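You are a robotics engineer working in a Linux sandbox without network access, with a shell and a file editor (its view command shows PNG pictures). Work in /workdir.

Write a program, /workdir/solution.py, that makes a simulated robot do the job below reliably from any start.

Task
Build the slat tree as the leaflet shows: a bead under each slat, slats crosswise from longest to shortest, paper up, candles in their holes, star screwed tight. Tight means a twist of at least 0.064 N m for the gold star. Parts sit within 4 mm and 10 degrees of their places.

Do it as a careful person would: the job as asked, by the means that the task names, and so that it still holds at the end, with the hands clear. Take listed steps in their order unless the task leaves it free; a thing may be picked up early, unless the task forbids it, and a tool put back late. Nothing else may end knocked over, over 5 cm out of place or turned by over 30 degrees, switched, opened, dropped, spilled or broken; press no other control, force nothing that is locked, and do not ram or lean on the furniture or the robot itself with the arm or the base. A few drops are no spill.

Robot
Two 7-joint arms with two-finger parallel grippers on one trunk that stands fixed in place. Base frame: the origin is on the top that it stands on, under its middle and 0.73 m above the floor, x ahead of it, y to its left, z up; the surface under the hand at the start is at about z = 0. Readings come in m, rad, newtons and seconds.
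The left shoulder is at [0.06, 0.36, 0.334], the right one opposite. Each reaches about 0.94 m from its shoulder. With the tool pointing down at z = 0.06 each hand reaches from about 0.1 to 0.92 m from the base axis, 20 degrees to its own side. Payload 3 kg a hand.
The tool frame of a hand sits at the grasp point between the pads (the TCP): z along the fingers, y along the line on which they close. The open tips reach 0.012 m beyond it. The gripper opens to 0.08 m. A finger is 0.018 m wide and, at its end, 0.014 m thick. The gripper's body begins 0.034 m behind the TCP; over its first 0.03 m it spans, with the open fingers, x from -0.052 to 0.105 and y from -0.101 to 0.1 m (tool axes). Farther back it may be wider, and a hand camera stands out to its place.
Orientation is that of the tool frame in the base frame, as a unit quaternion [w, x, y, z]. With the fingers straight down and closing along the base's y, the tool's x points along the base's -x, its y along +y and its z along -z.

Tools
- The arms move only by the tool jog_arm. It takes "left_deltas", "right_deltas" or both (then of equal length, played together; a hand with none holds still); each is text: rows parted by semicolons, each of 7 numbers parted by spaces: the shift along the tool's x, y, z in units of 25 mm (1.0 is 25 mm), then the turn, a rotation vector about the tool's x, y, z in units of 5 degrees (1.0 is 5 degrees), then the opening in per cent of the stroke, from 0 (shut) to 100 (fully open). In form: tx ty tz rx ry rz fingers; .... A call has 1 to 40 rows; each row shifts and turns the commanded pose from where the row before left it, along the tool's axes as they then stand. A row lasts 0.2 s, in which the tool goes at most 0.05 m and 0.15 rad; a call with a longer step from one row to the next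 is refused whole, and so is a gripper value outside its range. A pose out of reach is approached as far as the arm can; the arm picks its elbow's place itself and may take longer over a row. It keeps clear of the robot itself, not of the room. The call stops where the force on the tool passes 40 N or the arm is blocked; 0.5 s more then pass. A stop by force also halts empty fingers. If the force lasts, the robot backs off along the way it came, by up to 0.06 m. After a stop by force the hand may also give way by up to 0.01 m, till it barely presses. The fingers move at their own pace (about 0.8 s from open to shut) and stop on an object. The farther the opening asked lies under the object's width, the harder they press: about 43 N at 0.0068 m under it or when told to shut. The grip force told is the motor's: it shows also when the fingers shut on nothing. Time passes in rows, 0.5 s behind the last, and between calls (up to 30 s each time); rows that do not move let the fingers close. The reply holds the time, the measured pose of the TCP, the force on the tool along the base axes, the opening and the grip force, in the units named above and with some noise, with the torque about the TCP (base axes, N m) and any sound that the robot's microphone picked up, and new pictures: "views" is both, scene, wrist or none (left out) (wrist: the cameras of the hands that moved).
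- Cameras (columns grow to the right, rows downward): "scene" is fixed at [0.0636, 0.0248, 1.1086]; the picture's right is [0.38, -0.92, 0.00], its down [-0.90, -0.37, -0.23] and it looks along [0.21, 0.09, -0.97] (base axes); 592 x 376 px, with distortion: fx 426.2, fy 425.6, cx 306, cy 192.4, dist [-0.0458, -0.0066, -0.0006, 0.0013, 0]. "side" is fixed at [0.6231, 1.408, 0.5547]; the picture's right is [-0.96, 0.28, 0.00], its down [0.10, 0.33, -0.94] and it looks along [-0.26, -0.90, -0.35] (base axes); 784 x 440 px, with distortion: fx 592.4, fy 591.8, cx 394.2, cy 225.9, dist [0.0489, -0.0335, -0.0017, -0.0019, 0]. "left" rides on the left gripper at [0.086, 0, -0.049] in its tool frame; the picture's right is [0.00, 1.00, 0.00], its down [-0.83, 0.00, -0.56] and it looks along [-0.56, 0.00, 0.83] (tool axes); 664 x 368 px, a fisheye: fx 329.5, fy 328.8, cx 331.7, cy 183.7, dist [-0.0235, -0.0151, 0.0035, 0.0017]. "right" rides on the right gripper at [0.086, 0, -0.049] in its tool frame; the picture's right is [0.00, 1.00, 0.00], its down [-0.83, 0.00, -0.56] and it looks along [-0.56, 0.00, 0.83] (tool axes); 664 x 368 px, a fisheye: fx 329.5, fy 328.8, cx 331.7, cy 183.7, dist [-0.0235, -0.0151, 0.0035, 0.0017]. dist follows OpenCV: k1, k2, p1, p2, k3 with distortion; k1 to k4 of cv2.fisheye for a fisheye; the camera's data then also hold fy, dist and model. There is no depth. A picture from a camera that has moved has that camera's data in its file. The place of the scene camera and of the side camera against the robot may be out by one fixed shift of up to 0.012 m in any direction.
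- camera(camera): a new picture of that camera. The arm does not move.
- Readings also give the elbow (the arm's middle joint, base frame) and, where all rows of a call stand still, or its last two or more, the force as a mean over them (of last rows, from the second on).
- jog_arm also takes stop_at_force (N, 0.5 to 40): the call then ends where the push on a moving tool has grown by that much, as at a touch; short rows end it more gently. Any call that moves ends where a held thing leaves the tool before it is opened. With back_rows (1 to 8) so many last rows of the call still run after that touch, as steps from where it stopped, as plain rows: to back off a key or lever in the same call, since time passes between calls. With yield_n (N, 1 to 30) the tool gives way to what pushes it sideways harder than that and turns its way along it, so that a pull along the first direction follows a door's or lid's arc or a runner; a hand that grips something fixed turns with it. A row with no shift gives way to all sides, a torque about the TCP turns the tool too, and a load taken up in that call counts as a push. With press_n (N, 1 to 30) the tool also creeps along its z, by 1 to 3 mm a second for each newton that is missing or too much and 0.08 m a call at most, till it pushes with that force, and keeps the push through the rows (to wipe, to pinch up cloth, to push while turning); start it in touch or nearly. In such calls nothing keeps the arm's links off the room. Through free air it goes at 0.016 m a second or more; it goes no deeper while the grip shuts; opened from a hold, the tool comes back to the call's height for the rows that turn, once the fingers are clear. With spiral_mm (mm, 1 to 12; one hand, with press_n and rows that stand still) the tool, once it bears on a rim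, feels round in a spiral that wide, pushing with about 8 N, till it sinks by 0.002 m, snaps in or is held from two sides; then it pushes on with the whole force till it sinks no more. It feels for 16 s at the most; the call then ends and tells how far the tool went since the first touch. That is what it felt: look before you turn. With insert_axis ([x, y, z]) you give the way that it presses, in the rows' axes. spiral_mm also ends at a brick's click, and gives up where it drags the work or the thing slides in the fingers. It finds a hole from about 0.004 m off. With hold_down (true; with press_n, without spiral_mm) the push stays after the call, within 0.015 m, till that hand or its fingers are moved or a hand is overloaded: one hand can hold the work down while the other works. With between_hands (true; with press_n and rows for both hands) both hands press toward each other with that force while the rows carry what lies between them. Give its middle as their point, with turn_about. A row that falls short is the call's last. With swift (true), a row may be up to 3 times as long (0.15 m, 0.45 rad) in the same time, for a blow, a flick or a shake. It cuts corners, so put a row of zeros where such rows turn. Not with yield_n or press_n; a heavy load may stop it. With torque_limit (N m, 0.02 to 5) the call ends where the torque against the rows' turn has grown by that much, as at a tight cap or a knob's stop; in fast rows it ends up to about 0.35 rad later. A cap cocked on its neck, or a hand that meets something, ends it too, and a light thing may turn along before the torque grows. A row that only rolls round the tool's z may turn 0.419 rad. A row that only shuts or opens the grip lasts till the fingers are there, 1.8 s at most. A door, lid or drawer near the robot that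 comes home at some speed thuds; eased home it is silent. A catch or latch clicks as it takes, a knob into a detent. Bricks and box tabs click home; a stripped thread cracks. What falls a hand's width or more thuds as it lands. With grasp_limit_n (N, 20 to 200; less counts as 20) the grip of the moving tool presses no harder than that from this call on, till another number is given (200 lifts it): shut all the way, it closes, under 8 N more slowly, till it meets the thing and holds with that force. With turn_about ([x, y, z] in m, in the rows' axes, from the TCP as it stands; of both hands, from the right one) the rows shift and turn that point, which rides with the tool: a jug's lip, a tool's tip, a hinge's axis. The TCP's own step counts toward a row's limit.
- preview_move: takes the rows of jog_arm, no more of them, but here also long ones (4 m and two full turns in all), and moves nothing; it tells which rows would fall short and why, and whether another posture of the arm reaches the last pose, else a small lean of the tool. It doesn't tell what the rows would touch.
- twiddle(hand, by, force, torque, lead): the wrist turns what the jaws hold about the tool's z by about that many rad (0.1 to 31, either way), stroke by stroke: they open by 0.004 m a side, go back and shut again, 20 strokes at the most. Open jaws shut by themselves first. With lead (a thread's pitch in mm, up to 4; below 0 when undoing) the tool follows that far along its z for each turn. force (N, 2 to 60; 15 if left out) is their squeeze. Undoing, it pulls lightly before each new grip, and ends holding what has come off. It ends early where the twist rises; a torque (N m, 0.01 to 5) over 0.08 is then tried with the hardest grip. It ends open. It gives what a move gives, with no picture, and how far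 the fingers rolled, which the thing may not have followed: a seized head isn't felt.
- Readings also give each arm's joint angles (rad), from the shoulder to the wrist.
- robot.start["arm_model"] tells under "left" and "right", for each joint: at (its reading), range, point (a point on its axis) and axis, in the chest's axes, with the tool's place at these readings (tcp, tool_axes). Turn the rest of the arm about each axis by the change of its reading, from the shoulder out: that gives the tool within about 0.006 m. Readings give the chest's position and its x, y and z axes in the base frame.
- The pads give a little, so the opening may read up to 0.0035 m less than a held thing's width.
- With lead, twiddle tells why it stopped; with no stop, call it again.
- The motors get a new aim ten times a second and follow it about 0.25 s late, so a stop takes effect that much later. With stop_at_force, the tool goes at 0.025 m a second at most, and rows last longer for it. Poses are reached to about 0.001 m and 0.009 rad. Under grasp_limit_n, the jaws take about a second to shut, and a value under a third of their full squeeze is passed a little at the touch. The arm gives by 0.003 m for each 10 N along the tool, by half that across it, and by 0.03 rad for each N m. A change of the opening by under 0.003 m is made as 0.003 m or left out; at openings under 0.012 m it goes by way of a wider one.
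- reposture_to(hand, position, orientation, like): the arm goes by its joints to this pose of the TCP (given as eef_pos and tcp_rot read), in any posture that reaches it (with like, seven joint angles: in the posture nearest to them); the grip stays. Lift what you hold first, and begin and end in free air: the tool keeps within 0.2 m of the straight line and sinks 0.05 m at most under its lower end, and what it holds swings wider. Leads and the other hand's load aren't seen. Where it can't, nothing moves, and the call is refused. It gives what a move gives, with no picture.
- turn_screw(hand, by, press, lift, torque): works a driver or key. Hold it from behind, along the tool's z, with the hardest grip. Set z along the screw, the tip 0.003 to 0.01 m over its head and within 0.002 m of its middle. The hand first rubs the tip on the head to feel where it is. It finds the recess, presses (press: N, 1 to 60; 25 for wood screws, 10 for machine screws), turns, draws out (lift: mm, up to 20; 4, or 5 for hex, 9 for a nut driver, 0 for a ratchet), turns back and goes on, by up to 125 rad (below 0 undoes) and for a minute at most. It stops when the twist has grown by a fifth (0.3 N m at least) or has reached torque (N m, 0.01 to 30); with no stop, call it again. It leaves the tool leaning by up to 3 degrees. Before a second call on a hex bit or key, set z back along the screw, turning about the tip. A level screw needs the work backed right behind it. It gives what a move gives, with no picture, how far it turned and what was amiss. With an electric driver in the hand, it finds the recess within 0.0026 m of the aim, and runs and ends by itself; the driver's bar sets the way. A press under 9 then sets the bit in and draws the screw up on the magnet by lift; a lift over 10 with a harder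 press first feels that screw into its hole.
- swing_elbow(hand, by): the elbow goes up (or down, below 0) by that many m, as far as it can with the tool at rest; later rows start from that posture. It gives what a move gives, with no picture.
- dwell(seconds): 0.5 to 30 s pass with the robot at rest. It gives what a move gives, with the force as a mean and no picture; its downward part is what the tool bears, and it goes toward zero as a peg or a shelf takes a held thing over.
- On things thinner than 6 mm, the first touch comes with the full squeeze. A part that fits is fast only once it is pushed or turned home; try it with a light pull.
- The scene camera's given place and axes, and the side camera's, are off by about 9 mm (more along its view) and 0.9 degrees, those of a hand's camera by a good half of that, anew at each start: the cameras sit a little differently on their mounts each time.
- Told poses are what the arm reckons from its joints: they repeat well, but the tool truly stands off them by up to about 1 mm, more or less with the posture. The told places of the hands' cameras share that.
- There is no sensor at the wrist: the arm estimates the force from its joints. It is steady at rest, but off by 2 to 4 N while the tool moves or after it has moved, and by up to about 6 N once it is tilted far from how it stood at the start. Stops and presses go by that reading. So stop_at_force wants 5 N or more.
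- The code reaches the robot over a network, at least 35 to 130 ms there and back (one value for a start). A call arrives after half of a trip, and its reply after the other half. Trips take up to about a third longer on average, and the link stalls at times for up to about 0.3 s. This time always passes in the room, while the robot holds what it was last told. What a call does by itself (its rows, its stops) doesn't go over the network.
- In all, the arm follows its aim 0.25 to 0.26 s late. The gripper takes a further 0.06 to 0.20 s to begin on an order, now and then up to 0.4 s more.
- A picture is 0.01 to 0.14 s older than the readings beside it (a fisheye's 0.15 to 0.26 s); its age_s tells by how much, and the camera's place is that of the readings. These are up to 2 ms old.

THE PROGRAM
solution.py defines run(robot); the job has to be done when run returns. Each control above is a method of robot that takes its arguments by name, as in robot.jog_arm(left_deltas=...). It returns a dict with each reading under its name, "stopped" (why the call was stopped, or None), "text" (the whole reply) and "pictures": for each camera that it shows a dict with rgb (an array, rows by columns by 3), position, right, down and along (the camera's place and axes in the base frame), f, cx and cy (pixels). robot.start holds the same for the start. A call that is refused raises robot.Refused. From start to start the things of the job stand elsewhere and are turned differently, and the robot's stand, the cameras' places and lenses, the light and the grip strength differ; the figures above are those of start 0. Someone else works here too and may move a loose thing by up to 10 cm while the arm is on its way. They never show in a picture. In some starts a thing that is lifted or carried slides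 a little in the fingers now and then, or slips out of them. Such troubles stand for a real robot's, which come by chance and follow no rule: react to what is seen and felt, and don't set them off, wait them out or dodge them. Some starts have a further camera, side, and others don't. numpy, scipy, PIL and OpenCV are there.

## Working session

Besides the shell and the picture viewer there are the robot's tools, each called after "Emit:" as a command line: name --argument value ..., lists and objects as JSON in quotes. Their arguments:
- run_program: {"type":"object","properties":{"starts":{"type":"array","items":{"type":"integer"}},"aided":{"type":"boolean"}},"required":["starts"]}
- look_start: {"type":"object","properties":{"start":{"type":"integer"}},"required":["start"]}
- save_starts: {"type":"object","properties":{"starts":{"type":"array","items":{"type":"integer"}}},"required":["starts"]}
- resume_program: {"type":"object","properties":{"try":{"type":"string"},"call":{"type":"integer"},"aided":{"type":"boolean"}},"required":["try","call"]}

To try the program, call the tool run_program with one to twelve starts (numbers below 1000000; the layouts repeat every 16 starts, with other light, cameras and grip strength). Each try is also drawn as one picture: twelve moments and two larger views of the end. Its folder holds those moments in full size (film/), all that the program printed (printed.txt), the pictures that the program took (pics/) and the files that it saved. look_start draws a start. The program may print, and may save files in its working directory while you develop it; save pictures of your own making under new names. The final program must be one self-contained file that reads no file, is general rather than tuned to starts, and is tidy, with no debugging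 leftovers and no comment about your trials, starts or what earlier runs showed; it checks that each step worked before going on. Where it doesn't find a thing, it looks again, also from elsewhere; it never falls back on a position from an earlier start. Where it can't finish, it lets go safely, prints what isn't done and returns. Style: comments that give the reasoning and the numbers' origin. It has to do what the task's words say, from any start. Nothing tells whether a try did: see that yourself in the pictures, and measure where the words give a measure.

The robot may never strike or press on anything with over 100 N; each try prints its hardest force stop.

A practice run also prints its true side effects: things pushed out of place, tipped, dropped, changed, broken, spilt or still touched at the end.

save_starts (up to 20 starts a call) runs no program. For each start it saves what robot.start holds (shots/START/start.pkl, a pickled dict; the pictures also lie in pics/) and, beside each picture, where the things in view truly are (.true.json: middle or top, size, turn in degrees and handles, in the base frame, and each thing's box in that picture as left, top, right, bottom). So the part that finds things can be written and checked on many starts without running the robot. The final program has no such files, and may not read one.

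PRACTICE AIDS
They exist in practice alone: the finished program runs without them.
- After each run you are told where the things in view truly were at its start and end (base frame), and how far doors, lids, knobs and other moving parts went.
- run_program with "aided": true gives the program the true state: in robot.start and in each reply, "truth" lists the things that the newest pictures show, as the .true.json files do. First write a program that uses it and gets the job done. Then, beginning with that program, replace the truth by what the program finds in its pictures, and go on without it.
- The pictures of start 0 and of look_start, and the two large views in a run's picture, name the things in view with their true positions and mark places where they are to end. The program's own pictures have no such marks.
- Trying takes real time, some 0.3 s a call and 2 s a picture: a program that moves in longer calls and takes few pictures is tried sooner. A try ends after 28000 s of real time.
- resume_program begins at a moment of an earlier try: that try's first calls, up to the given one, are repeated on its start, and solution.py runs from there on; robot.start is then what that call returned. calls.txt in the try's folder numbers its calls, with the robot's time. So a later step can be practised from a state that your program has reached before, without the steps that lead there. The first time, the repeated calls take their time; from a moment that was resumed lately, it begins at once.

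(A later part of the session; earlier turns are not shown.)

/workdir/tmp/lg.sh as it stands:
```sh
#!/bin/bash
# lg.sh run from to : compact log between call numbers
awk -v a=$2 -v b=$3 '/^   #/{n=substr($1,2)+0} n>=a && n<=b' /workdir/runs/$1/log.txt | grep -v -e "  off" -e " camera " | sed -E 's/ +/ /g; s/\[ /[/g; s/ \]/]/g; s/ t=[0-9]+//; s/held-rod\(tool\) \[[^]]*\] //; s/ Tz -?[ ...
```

```bash
cd /workdir; cat tmp/k.txt; tmp/lg.sh 037_start16 299 480 140 | grep -v "repo "
```

```text
6 t=673 cpu=171 take 200 mm slat l lean 36 cost 5.7|== swivel 30 at 0|== swivel -60 at 3|== swivel 60 at 4|== swivel -30 at 6|== hand_over star
8 t=719 cpu=166 == laid bead [-249.85 -270.14 7.51]|== drag 80 mm slat|== swivel -60 at 2|== swivel -90 at 4|== swivel -30 at 6|== hand_over star
 #302 jog_ r [399.7 -330.2 540.3] F [0.2 1.3 0.8] gap 23.8 
 fit candle True 0.97/0.76 [403.2 68. 9.4] h97.7 ERR [-0.3 -1.3 -0.1] tilt 2/0
 #306 jog_ r [403.3 66.8 104.8] F [0.7 0.6 -1.] gap 23.8 
 #307 jog_ r [403.2 68.1 45.7] F [-0.4 1. 1.3] gap 23.8 stop_=10 
 #308 jog_ r [403.1 68. 45.6] F [-0.6 1. 0.9] gap 9.4 
 #309 jog_ r [403.5 67.2 105.2] F [0.5 1.1 -1.9] gap 9.4 
 fit candle True 0.97/0.76 [357. 132.2 90.4] h119.0 ERR [0.2 3.7 -1.1] tilt 4/0
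 tree 1 0.83/0.17 [359.1 231.4 9.2] h0.6 tilt 0.01 grip [10.2 -0.1 36.1]
 #314 jog_ r [357.2 128.1 113.] F [-0.7 1.7 -0.3] gap 9.4 
 #315 jog_ r [357.9 128.7 96.5] F [0.9 1.8 2.2] gap 9.1 stop_=12 STOP stopped in row 13 (right hand): the force on the tool changed by as mu
 #316 jog_ r [358.6 127. 97.5] F [1.4 -1.4 -0.5] gap 9.1 
 fit 230 mm slat True 0.92/0.40 [359.4 231.5 65.9] h90.2 ERR [1.4 1.5 -1.1] tilt 5/6 yaw 0.2
 pressed 7.5
 #319 jog_ r [356.9 128.6 125.9] F [0.8 1.6 -2.5] gap 9.1 
 fit candle True 0.97/0.76 [357.4 131.9 89.1] h119.1 ERR [0.3 3.8 -0.6] tilt 7/1
 tree 1 0.84/0.16 [359. 231. 9.2] h0.7 tilt 0.03 grip [11. -0.4 35.2]
 #322 jog_ r [358. 126.6 112.7] F [-2. 0.2 -0.2] gap 9.1 
 #323 jog_ r [358.4 125.3 97.9] F [-1. 1.4 -3.2] gap 9.2 stop_=12 
 fit 230 mm slat True 0.93/0.42 [359.2 231.2 66.] h90.0 ERR [0.2 1.2 -0.] tilt 1/1 yaw 0.0
 pressed 0.2
 #326 jog_ r [358.2 125.4 98.3] F [-1. 0.2 -1.8] gap 24.2 
 #327 jog_ r [357.8 125. 128.3] F [-0.2 1.4 -0.8] gap 24.2 
 tree 1 0.85/0.23 [359.5 230.2 9.4] h0.7 tilt 0.02 
 fit candle True 0.94/0.77 [359.1 128.2 60.8] h89.8 ERR [1. 0.8 -0.7] tilt 1/1
STEP 12 1 call 329 real 124 cpu 3
 way candle 0.8s left cost 6.0 grasp 0.0 lean 22 yaw 121
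 way candle 0.8s left cost 6.0 grasp 0.0 lean 22 yaw 121
 #331 jog_ l [-240.1 739.7 419.8] F [1.1 1.8 -0.1] gap 24.3 
 fit candle True 0.85/0.74 [404.2 25.5 8.3] h104.8 ERR [-0.3 -0.2 -1.3] tilt 6/0
 #337 jog_ l [405. 26.2 104.1] F [-0.4 -1. -0.4] gap 24.3 
 #338 jog_ l [405.5 26.1 45.6] F [-2.3 0.3 2.5] gap 24.3 stop_=10 
 #339 jog_ l [405.7 26.1 45.9] F [-2. 0.1 2.2] gap 9.7 
 #340 jog_ l [405.2 26.4 105.] F [-1.8 -0.5 -0.3] gap 9.7 
 fit candle True 0.94/0.61 [360.7 331.2 91.7] h-120.1 ERR [-0.6 0.7 0.2] tilt 1/1
 tree 1 0.79/0.15 [358.6 230.8 9.8] h0.7 tilt 0.03 grip [11.3 0.4 35.]
 #345 jog_ l [358.9 335.4 115.2] F [-1. -2.8 2.8] gap 9.7 
 #346 jog_ l [359. 334.4 99.8] F [-2.6 -0.1 -0.4] gap 9.7 stop_=12 
 fit 230 mm slat True 0.86/0.58 [358.5 230.6 66.7] h89.8 ERR [-0.5 0.6 0.7] tilt 1/1 yaw -0.2
 pressed -1.8
 #349 jog_ l [359.2 334.5 99.9] F [-2.9 -0.4 -0.1] gap 23.8 
 #350 jog_ l [359. 334.4 130.] F [-0.9 -0.7 -0.2] gap 23.8 
 tree 1 0.80/0.20 [358.8 231.2 10.1] h0.6 tilt 0.01 
 fit candle True 0.92/0.76 [359.1 333.2 61.5] h89.9 ERR [0.1 2.3 -0.] tilt 0/0
STEP 12 2 call 352 real 207 cpu 6
 way candle 3.2s right cost 6.3 grasp 0.0 lean 23 yaw -134
 way candle 3.2s right cost 6.3 grasp 0.0 lean 23 yaw -134
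 fit candle True 0.97/0.76 [407.2 -10.7 9.6] h100.7 ERR [1.9 1.7 -0.] tilt 5/0
 #358 jog_ r [407.2 -12.7 105.6] F [-0.5 -1.5 1.2] gap 24.2 
 #359 jog_ r [405.7 -12.8 44.8] F [0.7 -1.5 2.] gap 24.2 stop_=10 
 #360 jog_ r [405.4 -12.7 44.8] F [0.3 -0.8 2.2] gap 9.7 
 #361 jog_ r [407. -12.5 105.3] F [0. 0. -0.2] gap 9.7 
 fit candle True 0.79/0.87 [275.4 232.6 118.4] h-135.2 ERR [2.8 0.8 -0.1] tilt 1/1
 tree 1 0.80/0.20 [359.6 230.3 9.6] h0.6 tilt 0.05 grip [9.2 1.2 35.4]
 #366 jog_ r [268.6 229.5 140.3] F [-0.7 -1. 2.] gap 9.7 
 #367 jog_ r [267.3 229.5 126.7] F [4.4 -1.5 -0.4] gap 9.7 stop_=12 
 fit 200 mm slat True 0.95/0.32 [359.8 230.2 93.3] h-0.5 ERR [1.8 1.2 0.3] tilt 1/1 yaw 0.5
 pressed 1.5
 #370 jog_ r [266.6 229.9 126.6] F [1.9 -0.9 0.4] gap 23.8 
 #371 jog_ r [267.2 230.1 157.1] F [1.6 -0.4 -1.1] gap 23.8 
 tree 1 0.82/0.26 [358.3 229.3 10.] h-0.3 tilt 0.06 
 fit candle True 0.89/0.79 [271.4 231.5 91.1] h-1.4 ERR [1.5 0.5 -0.4] tilt 0/3
STEP 12 3 call 373 real 307 cpu 17
 way candle 0.9s left cost 4.6 grasp 0.0 lean 21 yaw -43
 way candle 0.9s left cost 4.6 grasp 0.0 lean 21 yaw -43
 fit candle True 0.95/0.74 [402.2 -53.3 8.1] h99.2 ERR [-0.4 1.3 -1.4] tilt 4/0
 #381 jog_ l [402.7 -53.3 104.9] F [0.6 -0.4 -0.5] gap 23.8 
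 #382 jog_ l [401.7 -52.6 45.2] F [-1.5 -0.5 1.2] gap 23.8 stop_=10 
 #383 jog_ l [401.2 -53. 45.5] F [-0.9 -0.3 0.8] gap 9.7 
 #384 jog_ l [401.6 -52.5 105.] F [-2.6 -1.5 0.1] gap 9.7 
 fit candle True 0.82/0.64 [445.4 227.7 120.] h-46.7 ERR [4.5 0.7 1.2] tilt 10/1
 tree 1 0.74/0.18 [359. 229.5 9.8] h-0.4 tilt 0.02 grip [10.3 -0.5 33.2]
 #389 jog_ l [447.5 226.9 140.] F [-1.7 0.1 1.] gap 9.7 
 #390 jog_ l [449. 226.8 124.7] F [-0.9 -1.1 -1.4] gap 9.7 stop_=12 
 fit 200 mm slat True 0.96/0.38 [358.2 229.7 93.5] h-1.5 ERR [0.2 0.7 0.5] tilt 0/0 yaw -0.5
 pressed -0.4
 #393 jog_ l [449. 226.8 124.6] F [-0.9 -1. -1.1] gap 23.8 
 #394 jog_ l [448.6 226.7 154.7] F [-1.5 -0.8 0.1] gap 23.8 
 tree 1 0.75/0.21 [359.1 229.5 9.8] h-0.1 tilt 0.02 
 fit candle True 0.97/0.74 [446. 227.3 88.4] h-1.4 ERR [0.2 0.4 -0.1] tilt 0/0
STEP 12 4 call 396 real 400 cpu 21
 way candle 0.9s right cost 4.3 grasp 0.0 lean 22 yaw -135
 way candle 0.9s right cost 4.3 grasp 0.0 lean 22 yaw -135
 fit candle True 0.95/0.77 [406.7 -95.4 9.6] h96.8 ERR [1.7 1.4 0.] tilt 4/0
 #402 jog_ r [407.3 -96.4 105.4] F [-1. 0.4 1.5] gap 23.8 
 #403 jog_ r [405.8 -96.3 45.1] F [-1.7 0.3 2.1] gap 23.8 stop_=10 
 #404 jog_ r [405.9 -96.3 45.] F [-1.6 -0.6 2.7] gap 9.4 
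 #405 jog_ r [406.6 -97.3 105.7] F [-1.8 -0.7 0.5] gap 9.4 
 fit candle True 0.88/0.79 [357. 161.3 144.3] h-46.7 ERR [1.2 2. -1.3] tilt 2/0
 tree 1 0.87/0.19 [359.3 228.8 9.4] h-0.2 tilt 0.08 grip [8.9 -0.4 36.1]
 #409 jog_ r [357.3 155.6 167.1] F [-0.9 1.2 0.5] gap 9.4 
 #410 jog_ r [357.7 156.2 154.1] F [0.8 0.3 3.3] gap 9.7 stop_=12 STOP stopped in row 13 (right hand): the force on the tool changed by as m
 #411 jog_ r [357.2 155.9 153.6] F [1.5 1.5 4.2] gap 9.7 
 fit 170 mm slat True 0.29/0.21 0.93/0.19 [359. 229.8 119.8] h88.7 ERR [1. 0.8 -1.2] tilt 7/8 yaw -0.3
 pressed 8.9
 #414 jog_ r [356.5 154.7 179.4] F [0.5 0.7 -1.7] gap 9.7 
 fit candle True 0.88/0.86 [357.2 158.8 143.] h-46.7 ERR [0.3 2.8 -0.6] tilt 5/1
 tree 1 0.91/0.19 [359.2 228.7 9.6] h-0.1 tilt 0.02 grip [9.5 -0.4 35.1]
 #417 jog_ r [356.6 153.9 166.5] F [0.7 1.1 1.] gap 9.7 
 #418 jog_ r [357. 153.3 151.5] F [-0.8 1.1 -1.9] gap 9.7 stop_=12 
 fit 170 mm slat True 0.93/0.20 [359.3 229.6 120.] h88.9 ERR [1.3 0.6 0.] tilt 1/1 yaw -0.1
 pressed -0.3
 #421 jog_ r [357.2 153.3 151.6] F [-0.9 1.1 -1.9] gap 23.8 
 #422 jog_ r [357. 153. 181.8] F [0.6 0.6 -1.] gap 23.8 
 tree 1 0.90/0.28 [359.3 228.4 9.7] h-0.1 tilt 0.03 
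 fit candle True 0.96/0.64 [357.5 156.4 115.5] h88.8 ERR [0.6 0.1 -0.] tilt 1/0
STEP 12 5 call 424 real 532 cpu 24
 way candle 0.9s right cost 5.1 grasp 0.0 lean 22 yaw 165
 way candle 0.9s right cost 5.1 grasp 0.0 lean 22 yaw 165
 fit candle True 0.91/0.77 [409.4 -140.3 9.7] h90.8 ERR [50.8 -267. -53.] tilt 6/0
 #429 jog_ r [406.8 -140.9 105.] F [-2.6 1. 1.1] gap 23.8 
 #430 jog_ r [406.8 -141. 44.6] F [-1.1 1.9 0.1] gap 23.8 stop_=10 
 #431 jog_ r [406.8 -141.1 44.4] F [-0.8 1.6 0.] gap 9.4 
 #432 jog_ r [406.1 -140.5 106.] F [-1.2 0.6 -1.] gap 9.2 
 fit candle True 0.80/0.70 [361.6 299.7 145.1] h-166.1 ERR [0.8 -31.5 83.6] tilt 3/0
 tree 1 0.86/0.19 [359.8 230.4 10.3] h-0.2 tilt 0.05 grip [10.9 0.7 34.4]
 #437 jog_ r [359.1 303.6 166.4] F [-1.4 -0.8 2.] gap 9.1 
 #438 jog_ r [360.9 303.3 153.8] F [-1. -1. 0.6] gap 9.1 stop_=12 
 fit 170 mm slat True 0.93/0.20 [360. 229.5 120.8] h88.5 ERR [2. 0.5 1.8] tilt 1/0 yaw 0.5
 pressed 0.0
 #441 jog_ r [360.9 303.2 153.6] F [-0.8 -1.3 0.6] gap 24.1 
 #442 jog_ r [360.9 303.2 153.6] F [-0.9 -1.2 0.6] gap 24.1 
 TROUBLE the right hand fell short: out of reach
 tree 8 0.84/1.11 [358.5 229.2 9.7] h-0.2 tilt 0.06 
 fit rack True 0.74/5.05 [405. -34.7 9.] h90.1 
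 fit star True 0.84/4.20 [513.2 -123.7 19.9] h-20.7 
 surveyed 73s missing [] 12 6
STEP 12 6 call 472 real 685 cpu 43
END real 685 cpu 43 calls 472
```

```bash
cd /workdir && ls && wc -l src/*.py && cat build.sh
```

```text
build.sh
pics
runs
shots
solution.py
src
start0
tmp
    13 src/00_head.py
   132 src/10_geometry.py
   188 src/20_things.py
   248 src/30_vision.py
   113 src/40_arm.py
   329 src/50_motion.py
   326 src/60_scene.py
   247 src/70_fetch.py
   343 src/80_job.py
  1939 total
#!/bin/bash
# build.sh            -> final ; build.sh dev [STOP] [run call]...   (several run/call pairs: picked by robot.start)
cd /workdir; cat src/*.py > solution.py
if [ "$1" = dev ]; then cat tmp/dev.py >> solution.py; echo "STOP = ${2:-99}" >> solution.py; shift; shift; R=""
 while [ -n "$1" ]; do R="$R('$(basename runs/$1*)', $2),"; shift; shift; done; echo "RESUME = [$R]" >> solution.py; fi
python -c "import ast;ast.parse(open('solution.py').read())"
```

```bash
cd /workdir && cat src/00_head.py src/10_geometry.py src/20_things.py
```

```text
import collections
import contextlib
import itertools

import cv2
import numpy as np
from numpy.linalg import inv, norm
from scipy import ndimage
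from scipy.linalg import block_diag
from scipy.sparse import csgraph
from scipy.spatial.transform import Rotation

UP = np.array([0.0, 0.0, 1.0])


# ---------------------------------------------------------------------------------------------
# Poses (4 x 4, or stacks of them) and solids
# ---------------------------------------------------------------------------------------------

def unit(v):
    v = np.asarray(v, float)
    return v / (np.linalg.norm(v, axis=-1, keepdims=True) + 1e-12)


def pose(position=(0, 0, 0), rotation=np.eye(3)):
    T = np.eye(4)
    T[:3, :3], T[:3, 3] = rotation, position
    return T


def shift(x=0.0, y=0.0, z=0.0):
    return pose((x, y, z))


def turn(axis, degrees):
    """Rotation about "x", "y" or "z"."""
    return pose(rotation=Rotation.from_euler(axis, degrees, degrees=True).as_matrix())


def twist(v):
    """Pose from a shift and a rotation vector."""
    return pose(v[:3], Rotation.from_rotvec(v[3:6]).as_matrix())


def rotvec(R):
    return Rotation.from_matrix(R[..., :3, :3]).as_rotvec()


def carry(T, points):
    return np.asarray(points) @ T[:3, :3].T + T[:3, 3]


def blend(A, B, share):
    """The pose that lies `share` of the way from A to B."""
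    step = Rotation.from_rotvec(share * rotvec(A[:3, :3].T @ B[:3, :3])).as_matrix()
    return pose(A[:3, 3] + share * (B[:3, 3] - A[:3, 3]), A[:3, :3] @ step)


def apart(A, B):
    """Distance (m) and angle (degrees) between two poses."""
    return norm(A[:3, 3] - B[:3, 3]), np.degrees(norm(rotvec(A[:3, :3].T @ B[:3, :3])))


def heading(T):
    """Direction of a pose's x axis about the vertical, in degrees."""
    return np.degrees(np.arctan2(T[1, 0], T[0, 0]))


def angle(a, b):
    return np.degrees(np.arccos(np.clip(unit(a) @ unit(b), -1, 1)))


def wrap(degrees, period=360):
    return (degrees + period / 2) % period - period / 2


def pointing(position, axis):
    """A pose whose z is `axis`, reached from upright by the shortest turn."""
    across = np.cross(UP, axis)
    across = unit(across) if norm(across) > 1e-9 else np.array([1.0, 0, 0])
    return twist(np.r_[position, across * np.radians(angle(UP, axis))])


def block(x, y, z, T=np.eye(4)):
    """A solid is a list of boxes (pose, half sizes). This one spans the ranges x, y and z of T."""
    low, high = np.array([x, y, z], float).T
    return [(T @ pose((low + high) / 2), (high - low) / 2)]


def drum(radius, z, T=np.eye(4), boxes=4):
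    """A cylinder, as the polygon that some crossed boxes make."""
    side = radius * np.tan(np.pi / (2 * boxes))
    return [block((-radius, radius), (-side, side), z, T @ turn("z", 180 * i / boxes))[0] for i in range(boxes)]


def moved(T, solid):
    return [(T @ frame, half) for frame, half in solid]


def grown(solid, by):
    return [(frame, half + by) for frame, half in solid]


def stacked(solid):
    return np.array([box[0] for box in solid]), np.array([box[1] for box in solid])


def ball_gaps(centres, radii, solid):
    """Least distance from a solid of each set of balls; centres is (sets, balls, 3)."""
    poses, halves = stacked(solid)
    local = np.einsum("nsmi,mij->nsmj", centres[:, :, None] - poses[:, :3, 3], poses[:, :3, :3], optimize=True)
    return (norm(np.maximum(np.abs(local) - halves, 0), axis=-1) - radii[:, None]).min(axis=(1, 2))


def solid_gaps(poses, body, solid, far=0.04):
    """Least distance (at most `far`) from a solid of `body` at each pose, by separating axes."""
    gaps = np.full(len(poses), far)
    if not solid or not body:
        return gaps
    (own, own_half), (other, other_half) = stacked(body), stacked(solid)
    own = poses[:, None] @ own
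    offset = np.einsum("nbmi,mij->nbmj", own[:, :, None, :3, 3] - other[:, :3, 3], other[:, :3, :3], optimize=True)
    rough = norm(np.maximum(np.abs(offset) - other_half, 0), axis=-1) - norm(own_half, axis=1)[:, None]
    n, b, m = np.nonzero(rough < far)
    if len(n):
        A, B = own[n, b, :3, :3].transpose(0, 2, 1), other[m, :3, :3].transpose(0, 2, 1)
        crossed = np.cross(A[:, :, None], B[:, None]).reshape(-1, 9, 3)
        axes = unit(np.concatenate([A, B, crossed + 1e-9], axis=1))
        spans = [(np.abs(axes @ M.transpose(0, 2, 1)) * half[:, None]).sum(-1)
                 for M, half in ((A, own_half[b]), (B, other_half[m]))]
        between = np.abs((axes * (own[n, b, :3, 3] - other[m, :3, 3])[:, None]).sum(-1))
        np.minimum.at(gaps, n, (between - spans[0] - spans[1]).max(axis=1))
    return gaps


def hidden(eye, points, solid):
    """Which points lie behind (or in) a solid, seen from `eye`."""
    if not solid or not len(points):
        return np.zeros(len(points), bool)
    poses, halves = stacked(solid)
    start = np.einsum("mi,mij->mj", eye - poses[:, :3, 3], poses[:, :3, :3])[:, :, None]
    way = poses[:, :3, :3].transpose(0, 2, 1) @ (points - eye).T + 1e-12
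    a, b = (-halves[:, :, None] - start) / way, (halves[:, :, None] - start) / way
    enters, leaves = np.minimum(a, b).max(1), np.maximum(a, b).min(1)
    return ((enters < leaves) & (enters < 1) & (leaves > 0)).any(axis=0)


# ---------------------------------------------------------------------------------------------
# The things: sizes (measured in the hand cameras' pictures), solids and ways to grip them
# ---------------------------------------------------------------------------------------------

BOARD = 0.009  # height of the work board above the table
SLAT_LENGTHS = (0.23, 0.2, 0.17, 0.14, 0.11, 0.08)
TIP = 0.012  # the finger tips reach this far beyond the TCP
ROUND = np.array([turn("z", yaw) for yaw in range(0, 360, 15)])


def downward(yaw=0.0, lean=0.0):
    """Fingers down. At yaw 0 the camera is on the robot's side; a lean above 0 raises the camera."""
    return turn("z", yaw) @ turn("y", 180 + lean)


def pinch(point, yaw, lean, depth, across=0.0):
    """The tool pose that has `point` between the pads, `depth` from the tips, `across` toward the camera."""
    return pose(point) @ downward(yaw, lean) @ shift(-across, 0, depth - TIP)


# What shows of a thing is a list of outlines. "solid": the silhouette of the points' convex hull;
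# "face" and "hole": a loop with the colour inside or outside it, which shows where it runs anticlockwise.
Outline = collections.namedtuple("Outline", "kind colour points")
Grasp = collections.namedtuple("Grasp", "cost tool width")  # the tool's pose is in the thing's frame


def rings(*profile, x=0.0, count=24):
    """Circles about z, one for each (radius, height)."""
    around = np.arange(count) * 2 * np.pi / count
    return np.concatenate([np.c_[x + r * np.cos(around), r * np.sin(around), np.full(count, z)] for r, z in profile])


def frames(*profile):
    """Rectangles about z, one for each (half length, half width, height)."""
    return np.array([(a * x, b * y, z) for x, y, z in profile for a, b in ((1, 1), (-1, 1), (-1, -1), (1, -1))])


class Thing:
    name, colour = "", ""
    solid, outlines = [], []  # for keeping clear of it, and for seeing it
    sure = 0.55  # the share of its outlines that tells it from look-alikes; the thing itself shows about 0.1 more
    rests, yaws = [np.eye(4)], range(0, 180, 5)  # the ways it can lie on a flat top, and the turns to search
    steady = 2  # so many of those ways will do for laying it down
    flat = 5  # degrees within which it is taken to lie flat
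    twins = np.array([np.eye(4), turn("z", 180)])  # the turns that leave it as it was
    handles = []  # the grasps by which the wrist turns it on the rod
    backs = []  # where a finger can press on it as it lies: points inside it, and how far below its top they are

    def __init__(self, T=None):
        self.pose = T

    def body(self):
        return moved(self.pose, self.solid)

    @property
    def place(self):
        return self.pose[:3, 3]

    def serves(self, grasp):
        """Whether it can be put in its place from this grasp, with that place in the camera's view."""
        return angle(grasp[:3, 2], -UP) < 42

    def nearest(self, seat):
        """The seat, turned as the thing now is."""
        return min(seat @ self.twins, key=lambda twin: apart(twin, self.pose)[1])


class Bead(Thing):
    """A barrel about z, with its origin in the middle."""
    name, colour, sure = "bead", "red", 0.8
    rests, yaws = [shift(z=0.0075), shift(z=0.015) @ turn("x", 90)], range(0, 180, 30)
    twins, backs = ROUND, [((x, y, 0), 0.0075) for x, y in ((0, 0), (0.008, 0), (-0.008, 0), (0, 0.008), (0, -0.008))]
    solid = drum(0.015, (-0.0075, 0.0075))
    outlines = [Outline("solid", "red", rings(*((0.015 - 0.0026 * abs(h) ** 3.5, 0.0075 * h) for h in np.linspace(-1, 1, 7)))),
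                *(Outline("hole", "red", rings((0.0091, 0.0075 * side))[::side]) for side in (1, -1))]

    def grasps(self):
        """On a leaning finger the bead sits toward the low corner."""
        for yaw, lean, depth in itertools.product(range(0, 360, 15), (0, 15, -15, 30, -30, 45, -50), (0.006, 0.0045, 0.003)):
            across = 0.002 if lean == 0 else -0.004 * lean / 45
            yield Grasp(abs(lean) / 15 + (0.006 - depth) * 400, pinch((0, 0, 0), yaw, lean, depth, across), 0.03)


class Slat(Thing):
    """Its length along x, the paper toward z, the origin in the middle."""
    colour, sure = "green", 0.72
    rests = [shift(z=0.006), shift(z=0.015) @ turn("x", 90)]
    handles = [Grasp(0, pinch((0, 0, 0), yaw, 0, 0.003), 0.03) for yaw in (0, 180)]

    def __init__(self, length, T=None):
        super().__init__(T)
        self.length = length
        self.name = f"{length * 1000:.0f} mm slat"
        self.solid = block((-length / 2, length / 2), (-0.015, 0.015), (-0.006, 0.006))
        self.sockets = [(side * (length / 2 - 0.013), 0, -0.003) for side in (-1, 1) if length > 0.15]  # the holes' bottoms
        # The holes are snug: a candle first tips the slat by 8 degrees, till that binds on the rod, and only then goes in.
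        self.give = np.radians(8) * (length / 2 - 0.013) - 0.001
        self.backs = [((share * (length / 2 - 0.015), 0, 0), 0.006) for share in (0, 0.5, -0.5, 1, -1)]
        self.outlines = [Outline("solid", "green", frames((length / 2, 0.015, -0.006), (length / 2, 0.015, 0.006))),
                         Outline("hole", "green", frames((0.0064, 0.0064, 0.006))),
                         *(Outline("hole", "green", rings((0.00595, 0.006), x=x, count=16)) for x, _, _ in self.sockets)]

    def grasps(self):
        """Best near the middle, with the square hole a little toward the camera, where it shows."""
        for side, lean, ahead, room in itertools.product((1, -1), (0, 15, -15, 30, 40), np.arange(-0.097, 0.1, 0.015),
                                                         (0.0015, 0.004)):
            if abs(ahead) < self.length / 2 - 0.01:
                sin, cos = np.sin(np.radians(abs(lean))), np.cos(np.radians(lean))
                depth = (0.006 - room - 0.009 * sin) / cos
                cost = abs(lean) / 15 + abs(ahead - 0.008) * (40 if ahead > 0 else 55) + (room - 0.0015) * 300
                yield Grasp(cost, pinch((side * ahead, 0, 0), 90 - 90 * side, lean, depth), 0.03)


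class Candle(Thing):
    """Stands along z on its origin."""
    name, colour, flat = "candle", "wax", 12
    rests, yaws = [shift(z=0.0055) @ turn("y", 90), shift(z=0.0005)], range(0, 360, 15)
    steady = 1  # it only stands in the rack
    twins = ROUND
    solid = drum(0.0055, (0, 0.037), boxes=2) + drum(0.002, (0.037, 0.049), boxes=2)
    outlines = [Outline("solid", "wax", rings((0.0039, 0), (0.0055, 0.0016), (0.0055, 0.0371))),
                Outline("solid", "gold", rings((0.0012, 0.0371), (0.0027, 0.042), (0.0003, 0.0493), count=12))]

    def grasps(self):
        """With the camera low the hand leans out of the tree, and sees the candle's foot."""
        for yaw, lean in itertools.product(range(0, 360, 15), (-22, -14, -30, -10)):
            yield Grasp(abs(lean + 22) / 10, pinch((0, 0, 0.031), yaw, lean, 0.007), 0.011)
        for twin in self.twins:  # for one that lies: by its lower end, which leaves room for the other hand
            yield Grasp(3, twin @ shift(z=0.007) @ turn("x", -90) @ pinch((0, 0, 0), -90, 0, 0.004), 0.011)


class Star(Thing):
    """From the hub's underside along z to the top point; the plate's faces look along y."""
    name, colour, sure, flat = "star", "gold", 0.64, 0
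    rests, yaws = [shift(z=0.012) @ turn("x", 97), np.eye(4)], range(0, 360, 8)
    backs = [((0, 0, 0.034), 0.0042)]
    handles = [Grasp(0, pinch((0, 0, 0.039), yaw, 0, 0.007), 0.01) for yaw in (0, 180)]
    seat = 0.1995  # the height of its hub on the foot when it is screwed home
    solid = drum(0.011, (0, 0.012)) + block((-0.027, 0.027), (-0.0042, 0.0042), (0.011, 0.062))
    ray = np.array([(x, y, z) for x, z in ((0, -0.004), (0.0075, 0.0103), (0, 0.0276), (-0.0075, 0.0103))
                    for y in (-0.0042, 0.0042)])
    outlines = [Outline("solid", "gold", points) for points in
                [rings((0.0109, 0), (0.0109, 0.012)), rings((0.005, 0.012), (0.004, 0.022), count=8),
                 *map(carry, (shift(z=0.0341) @ turn("y", 72 * i) for i in range(5)), [ray] * 5)]]
    outlines.append(Outline("hole", "gold", rings((0.0033, 0), count=12)[::-1]))

    def grasps(self):
        """Lying, it can only be taken by the hub; only from the top, by the plate's faces, can the wrist screw it on."""
        for side, lean, depth in itertools.product((90, -90), (0, -10, 10, -20), (0.009, 0.007, 0.005)):
            lying = shift(0, 0, 0.0005 - 0.0002 * max(lean, 0)) @ turn("z", 90 + side) @ turn("x", -90)
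            yield Grasp(max(lean / 3, -lean / 10) + (0.009 - depth) * 300, lying @ pinch((0, 0, 0), -90, lean, depth), 0.022)
        yield from self.handles


class Foot(Thing):
    """The foot with its square rod; the origin is on the board."""
    name, colour, sure, yaws = "foot", "white", 0.7, [0]
    radius, top, shoulder, stud = 0.058, 0.036, 0.201, 0.209
    solid = drum(radius, (0, top)) + block((-0.006, 0.006), (-0.006, 0.006), (top, stud))
    outlines = [Outline("face", "white", rings((radius - 0.0003, top - 0.0007), count=64)),
                Outline("solid", "wood", frames((0.006, 0.006, top), (0.006, 0.006, 0.197), (0.0042, 0.0042, shoulder))),
                Outline("solid", "white", rings((0.003, shoulder), (0.003, stud), count=12))]


class Rack(Thing):
    """The candles' rack, along x; the origin is on the board."""
    name, colour, sure = "rack", "wood", 0.45
    solid = block((-0.126, 0.126), (-0.015, 0.015), (0, 0.012))
    outlines = [Outline("solid", "wood", frames((0.126, 0.015, 0), (0.126, 0.015, 0.012)))]
    sockets = 0.042 * (np.arange(6) - 2.5)


class Leaflet(Thing):
    """The origin is the middle of its lower edge. Board, walls and bin stand fixed around it."""
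    name, colour = "leaflet", "white"
    sheet = shift(z=0.0035) @ turn("y", 29.6)
    solid = (block((-0.001, 0.008), (-0.213, 0.213), (0, 0.302), sheet)
             + block((0.004, 0.06), (-0.213, 0.213), (0, 0.2), sheet))
    outlines = [Outline("face", "white", carry(sheet @ shift(z=0.151) @ turn("y", -90), frames((0.151, 0.2107, 0))))]
    ground = (block((-0.345, 0.205), (-0.44, 0.44), (-0.05, 0)) + block((-0.8, 0.2), (-0.8, 1), (-0.1, -BOARD)))
    # Triangulated from the hand cameras: back wall, right wall, bin, the wall shelf over it, the shelf's
    # slanting brackets, and the dresser with lamp and peg rail behind the right arm.
    room = (block((0.2, 0.4), (-1, 1.2), (-0.1, 1.2)) + block((-1.2, 0.4), (-1, -0.8), (-0.1, 1.2))
            + block((-0.05, 0.2), (0.46, 0.8), (0, 0.15)) + block((-0.37, 0.2), (0.39, 1.2), (0.78, 0.9))
            + block((-0.55, 0), (0.49, 1.1), (-0.02, 0.2), shift(0.2, 0, 0.53) @ turn("y", 30.5))
            + block((-1.4, -0.74), (-0.8, -0.33), (-0.1, 0.66)))
```

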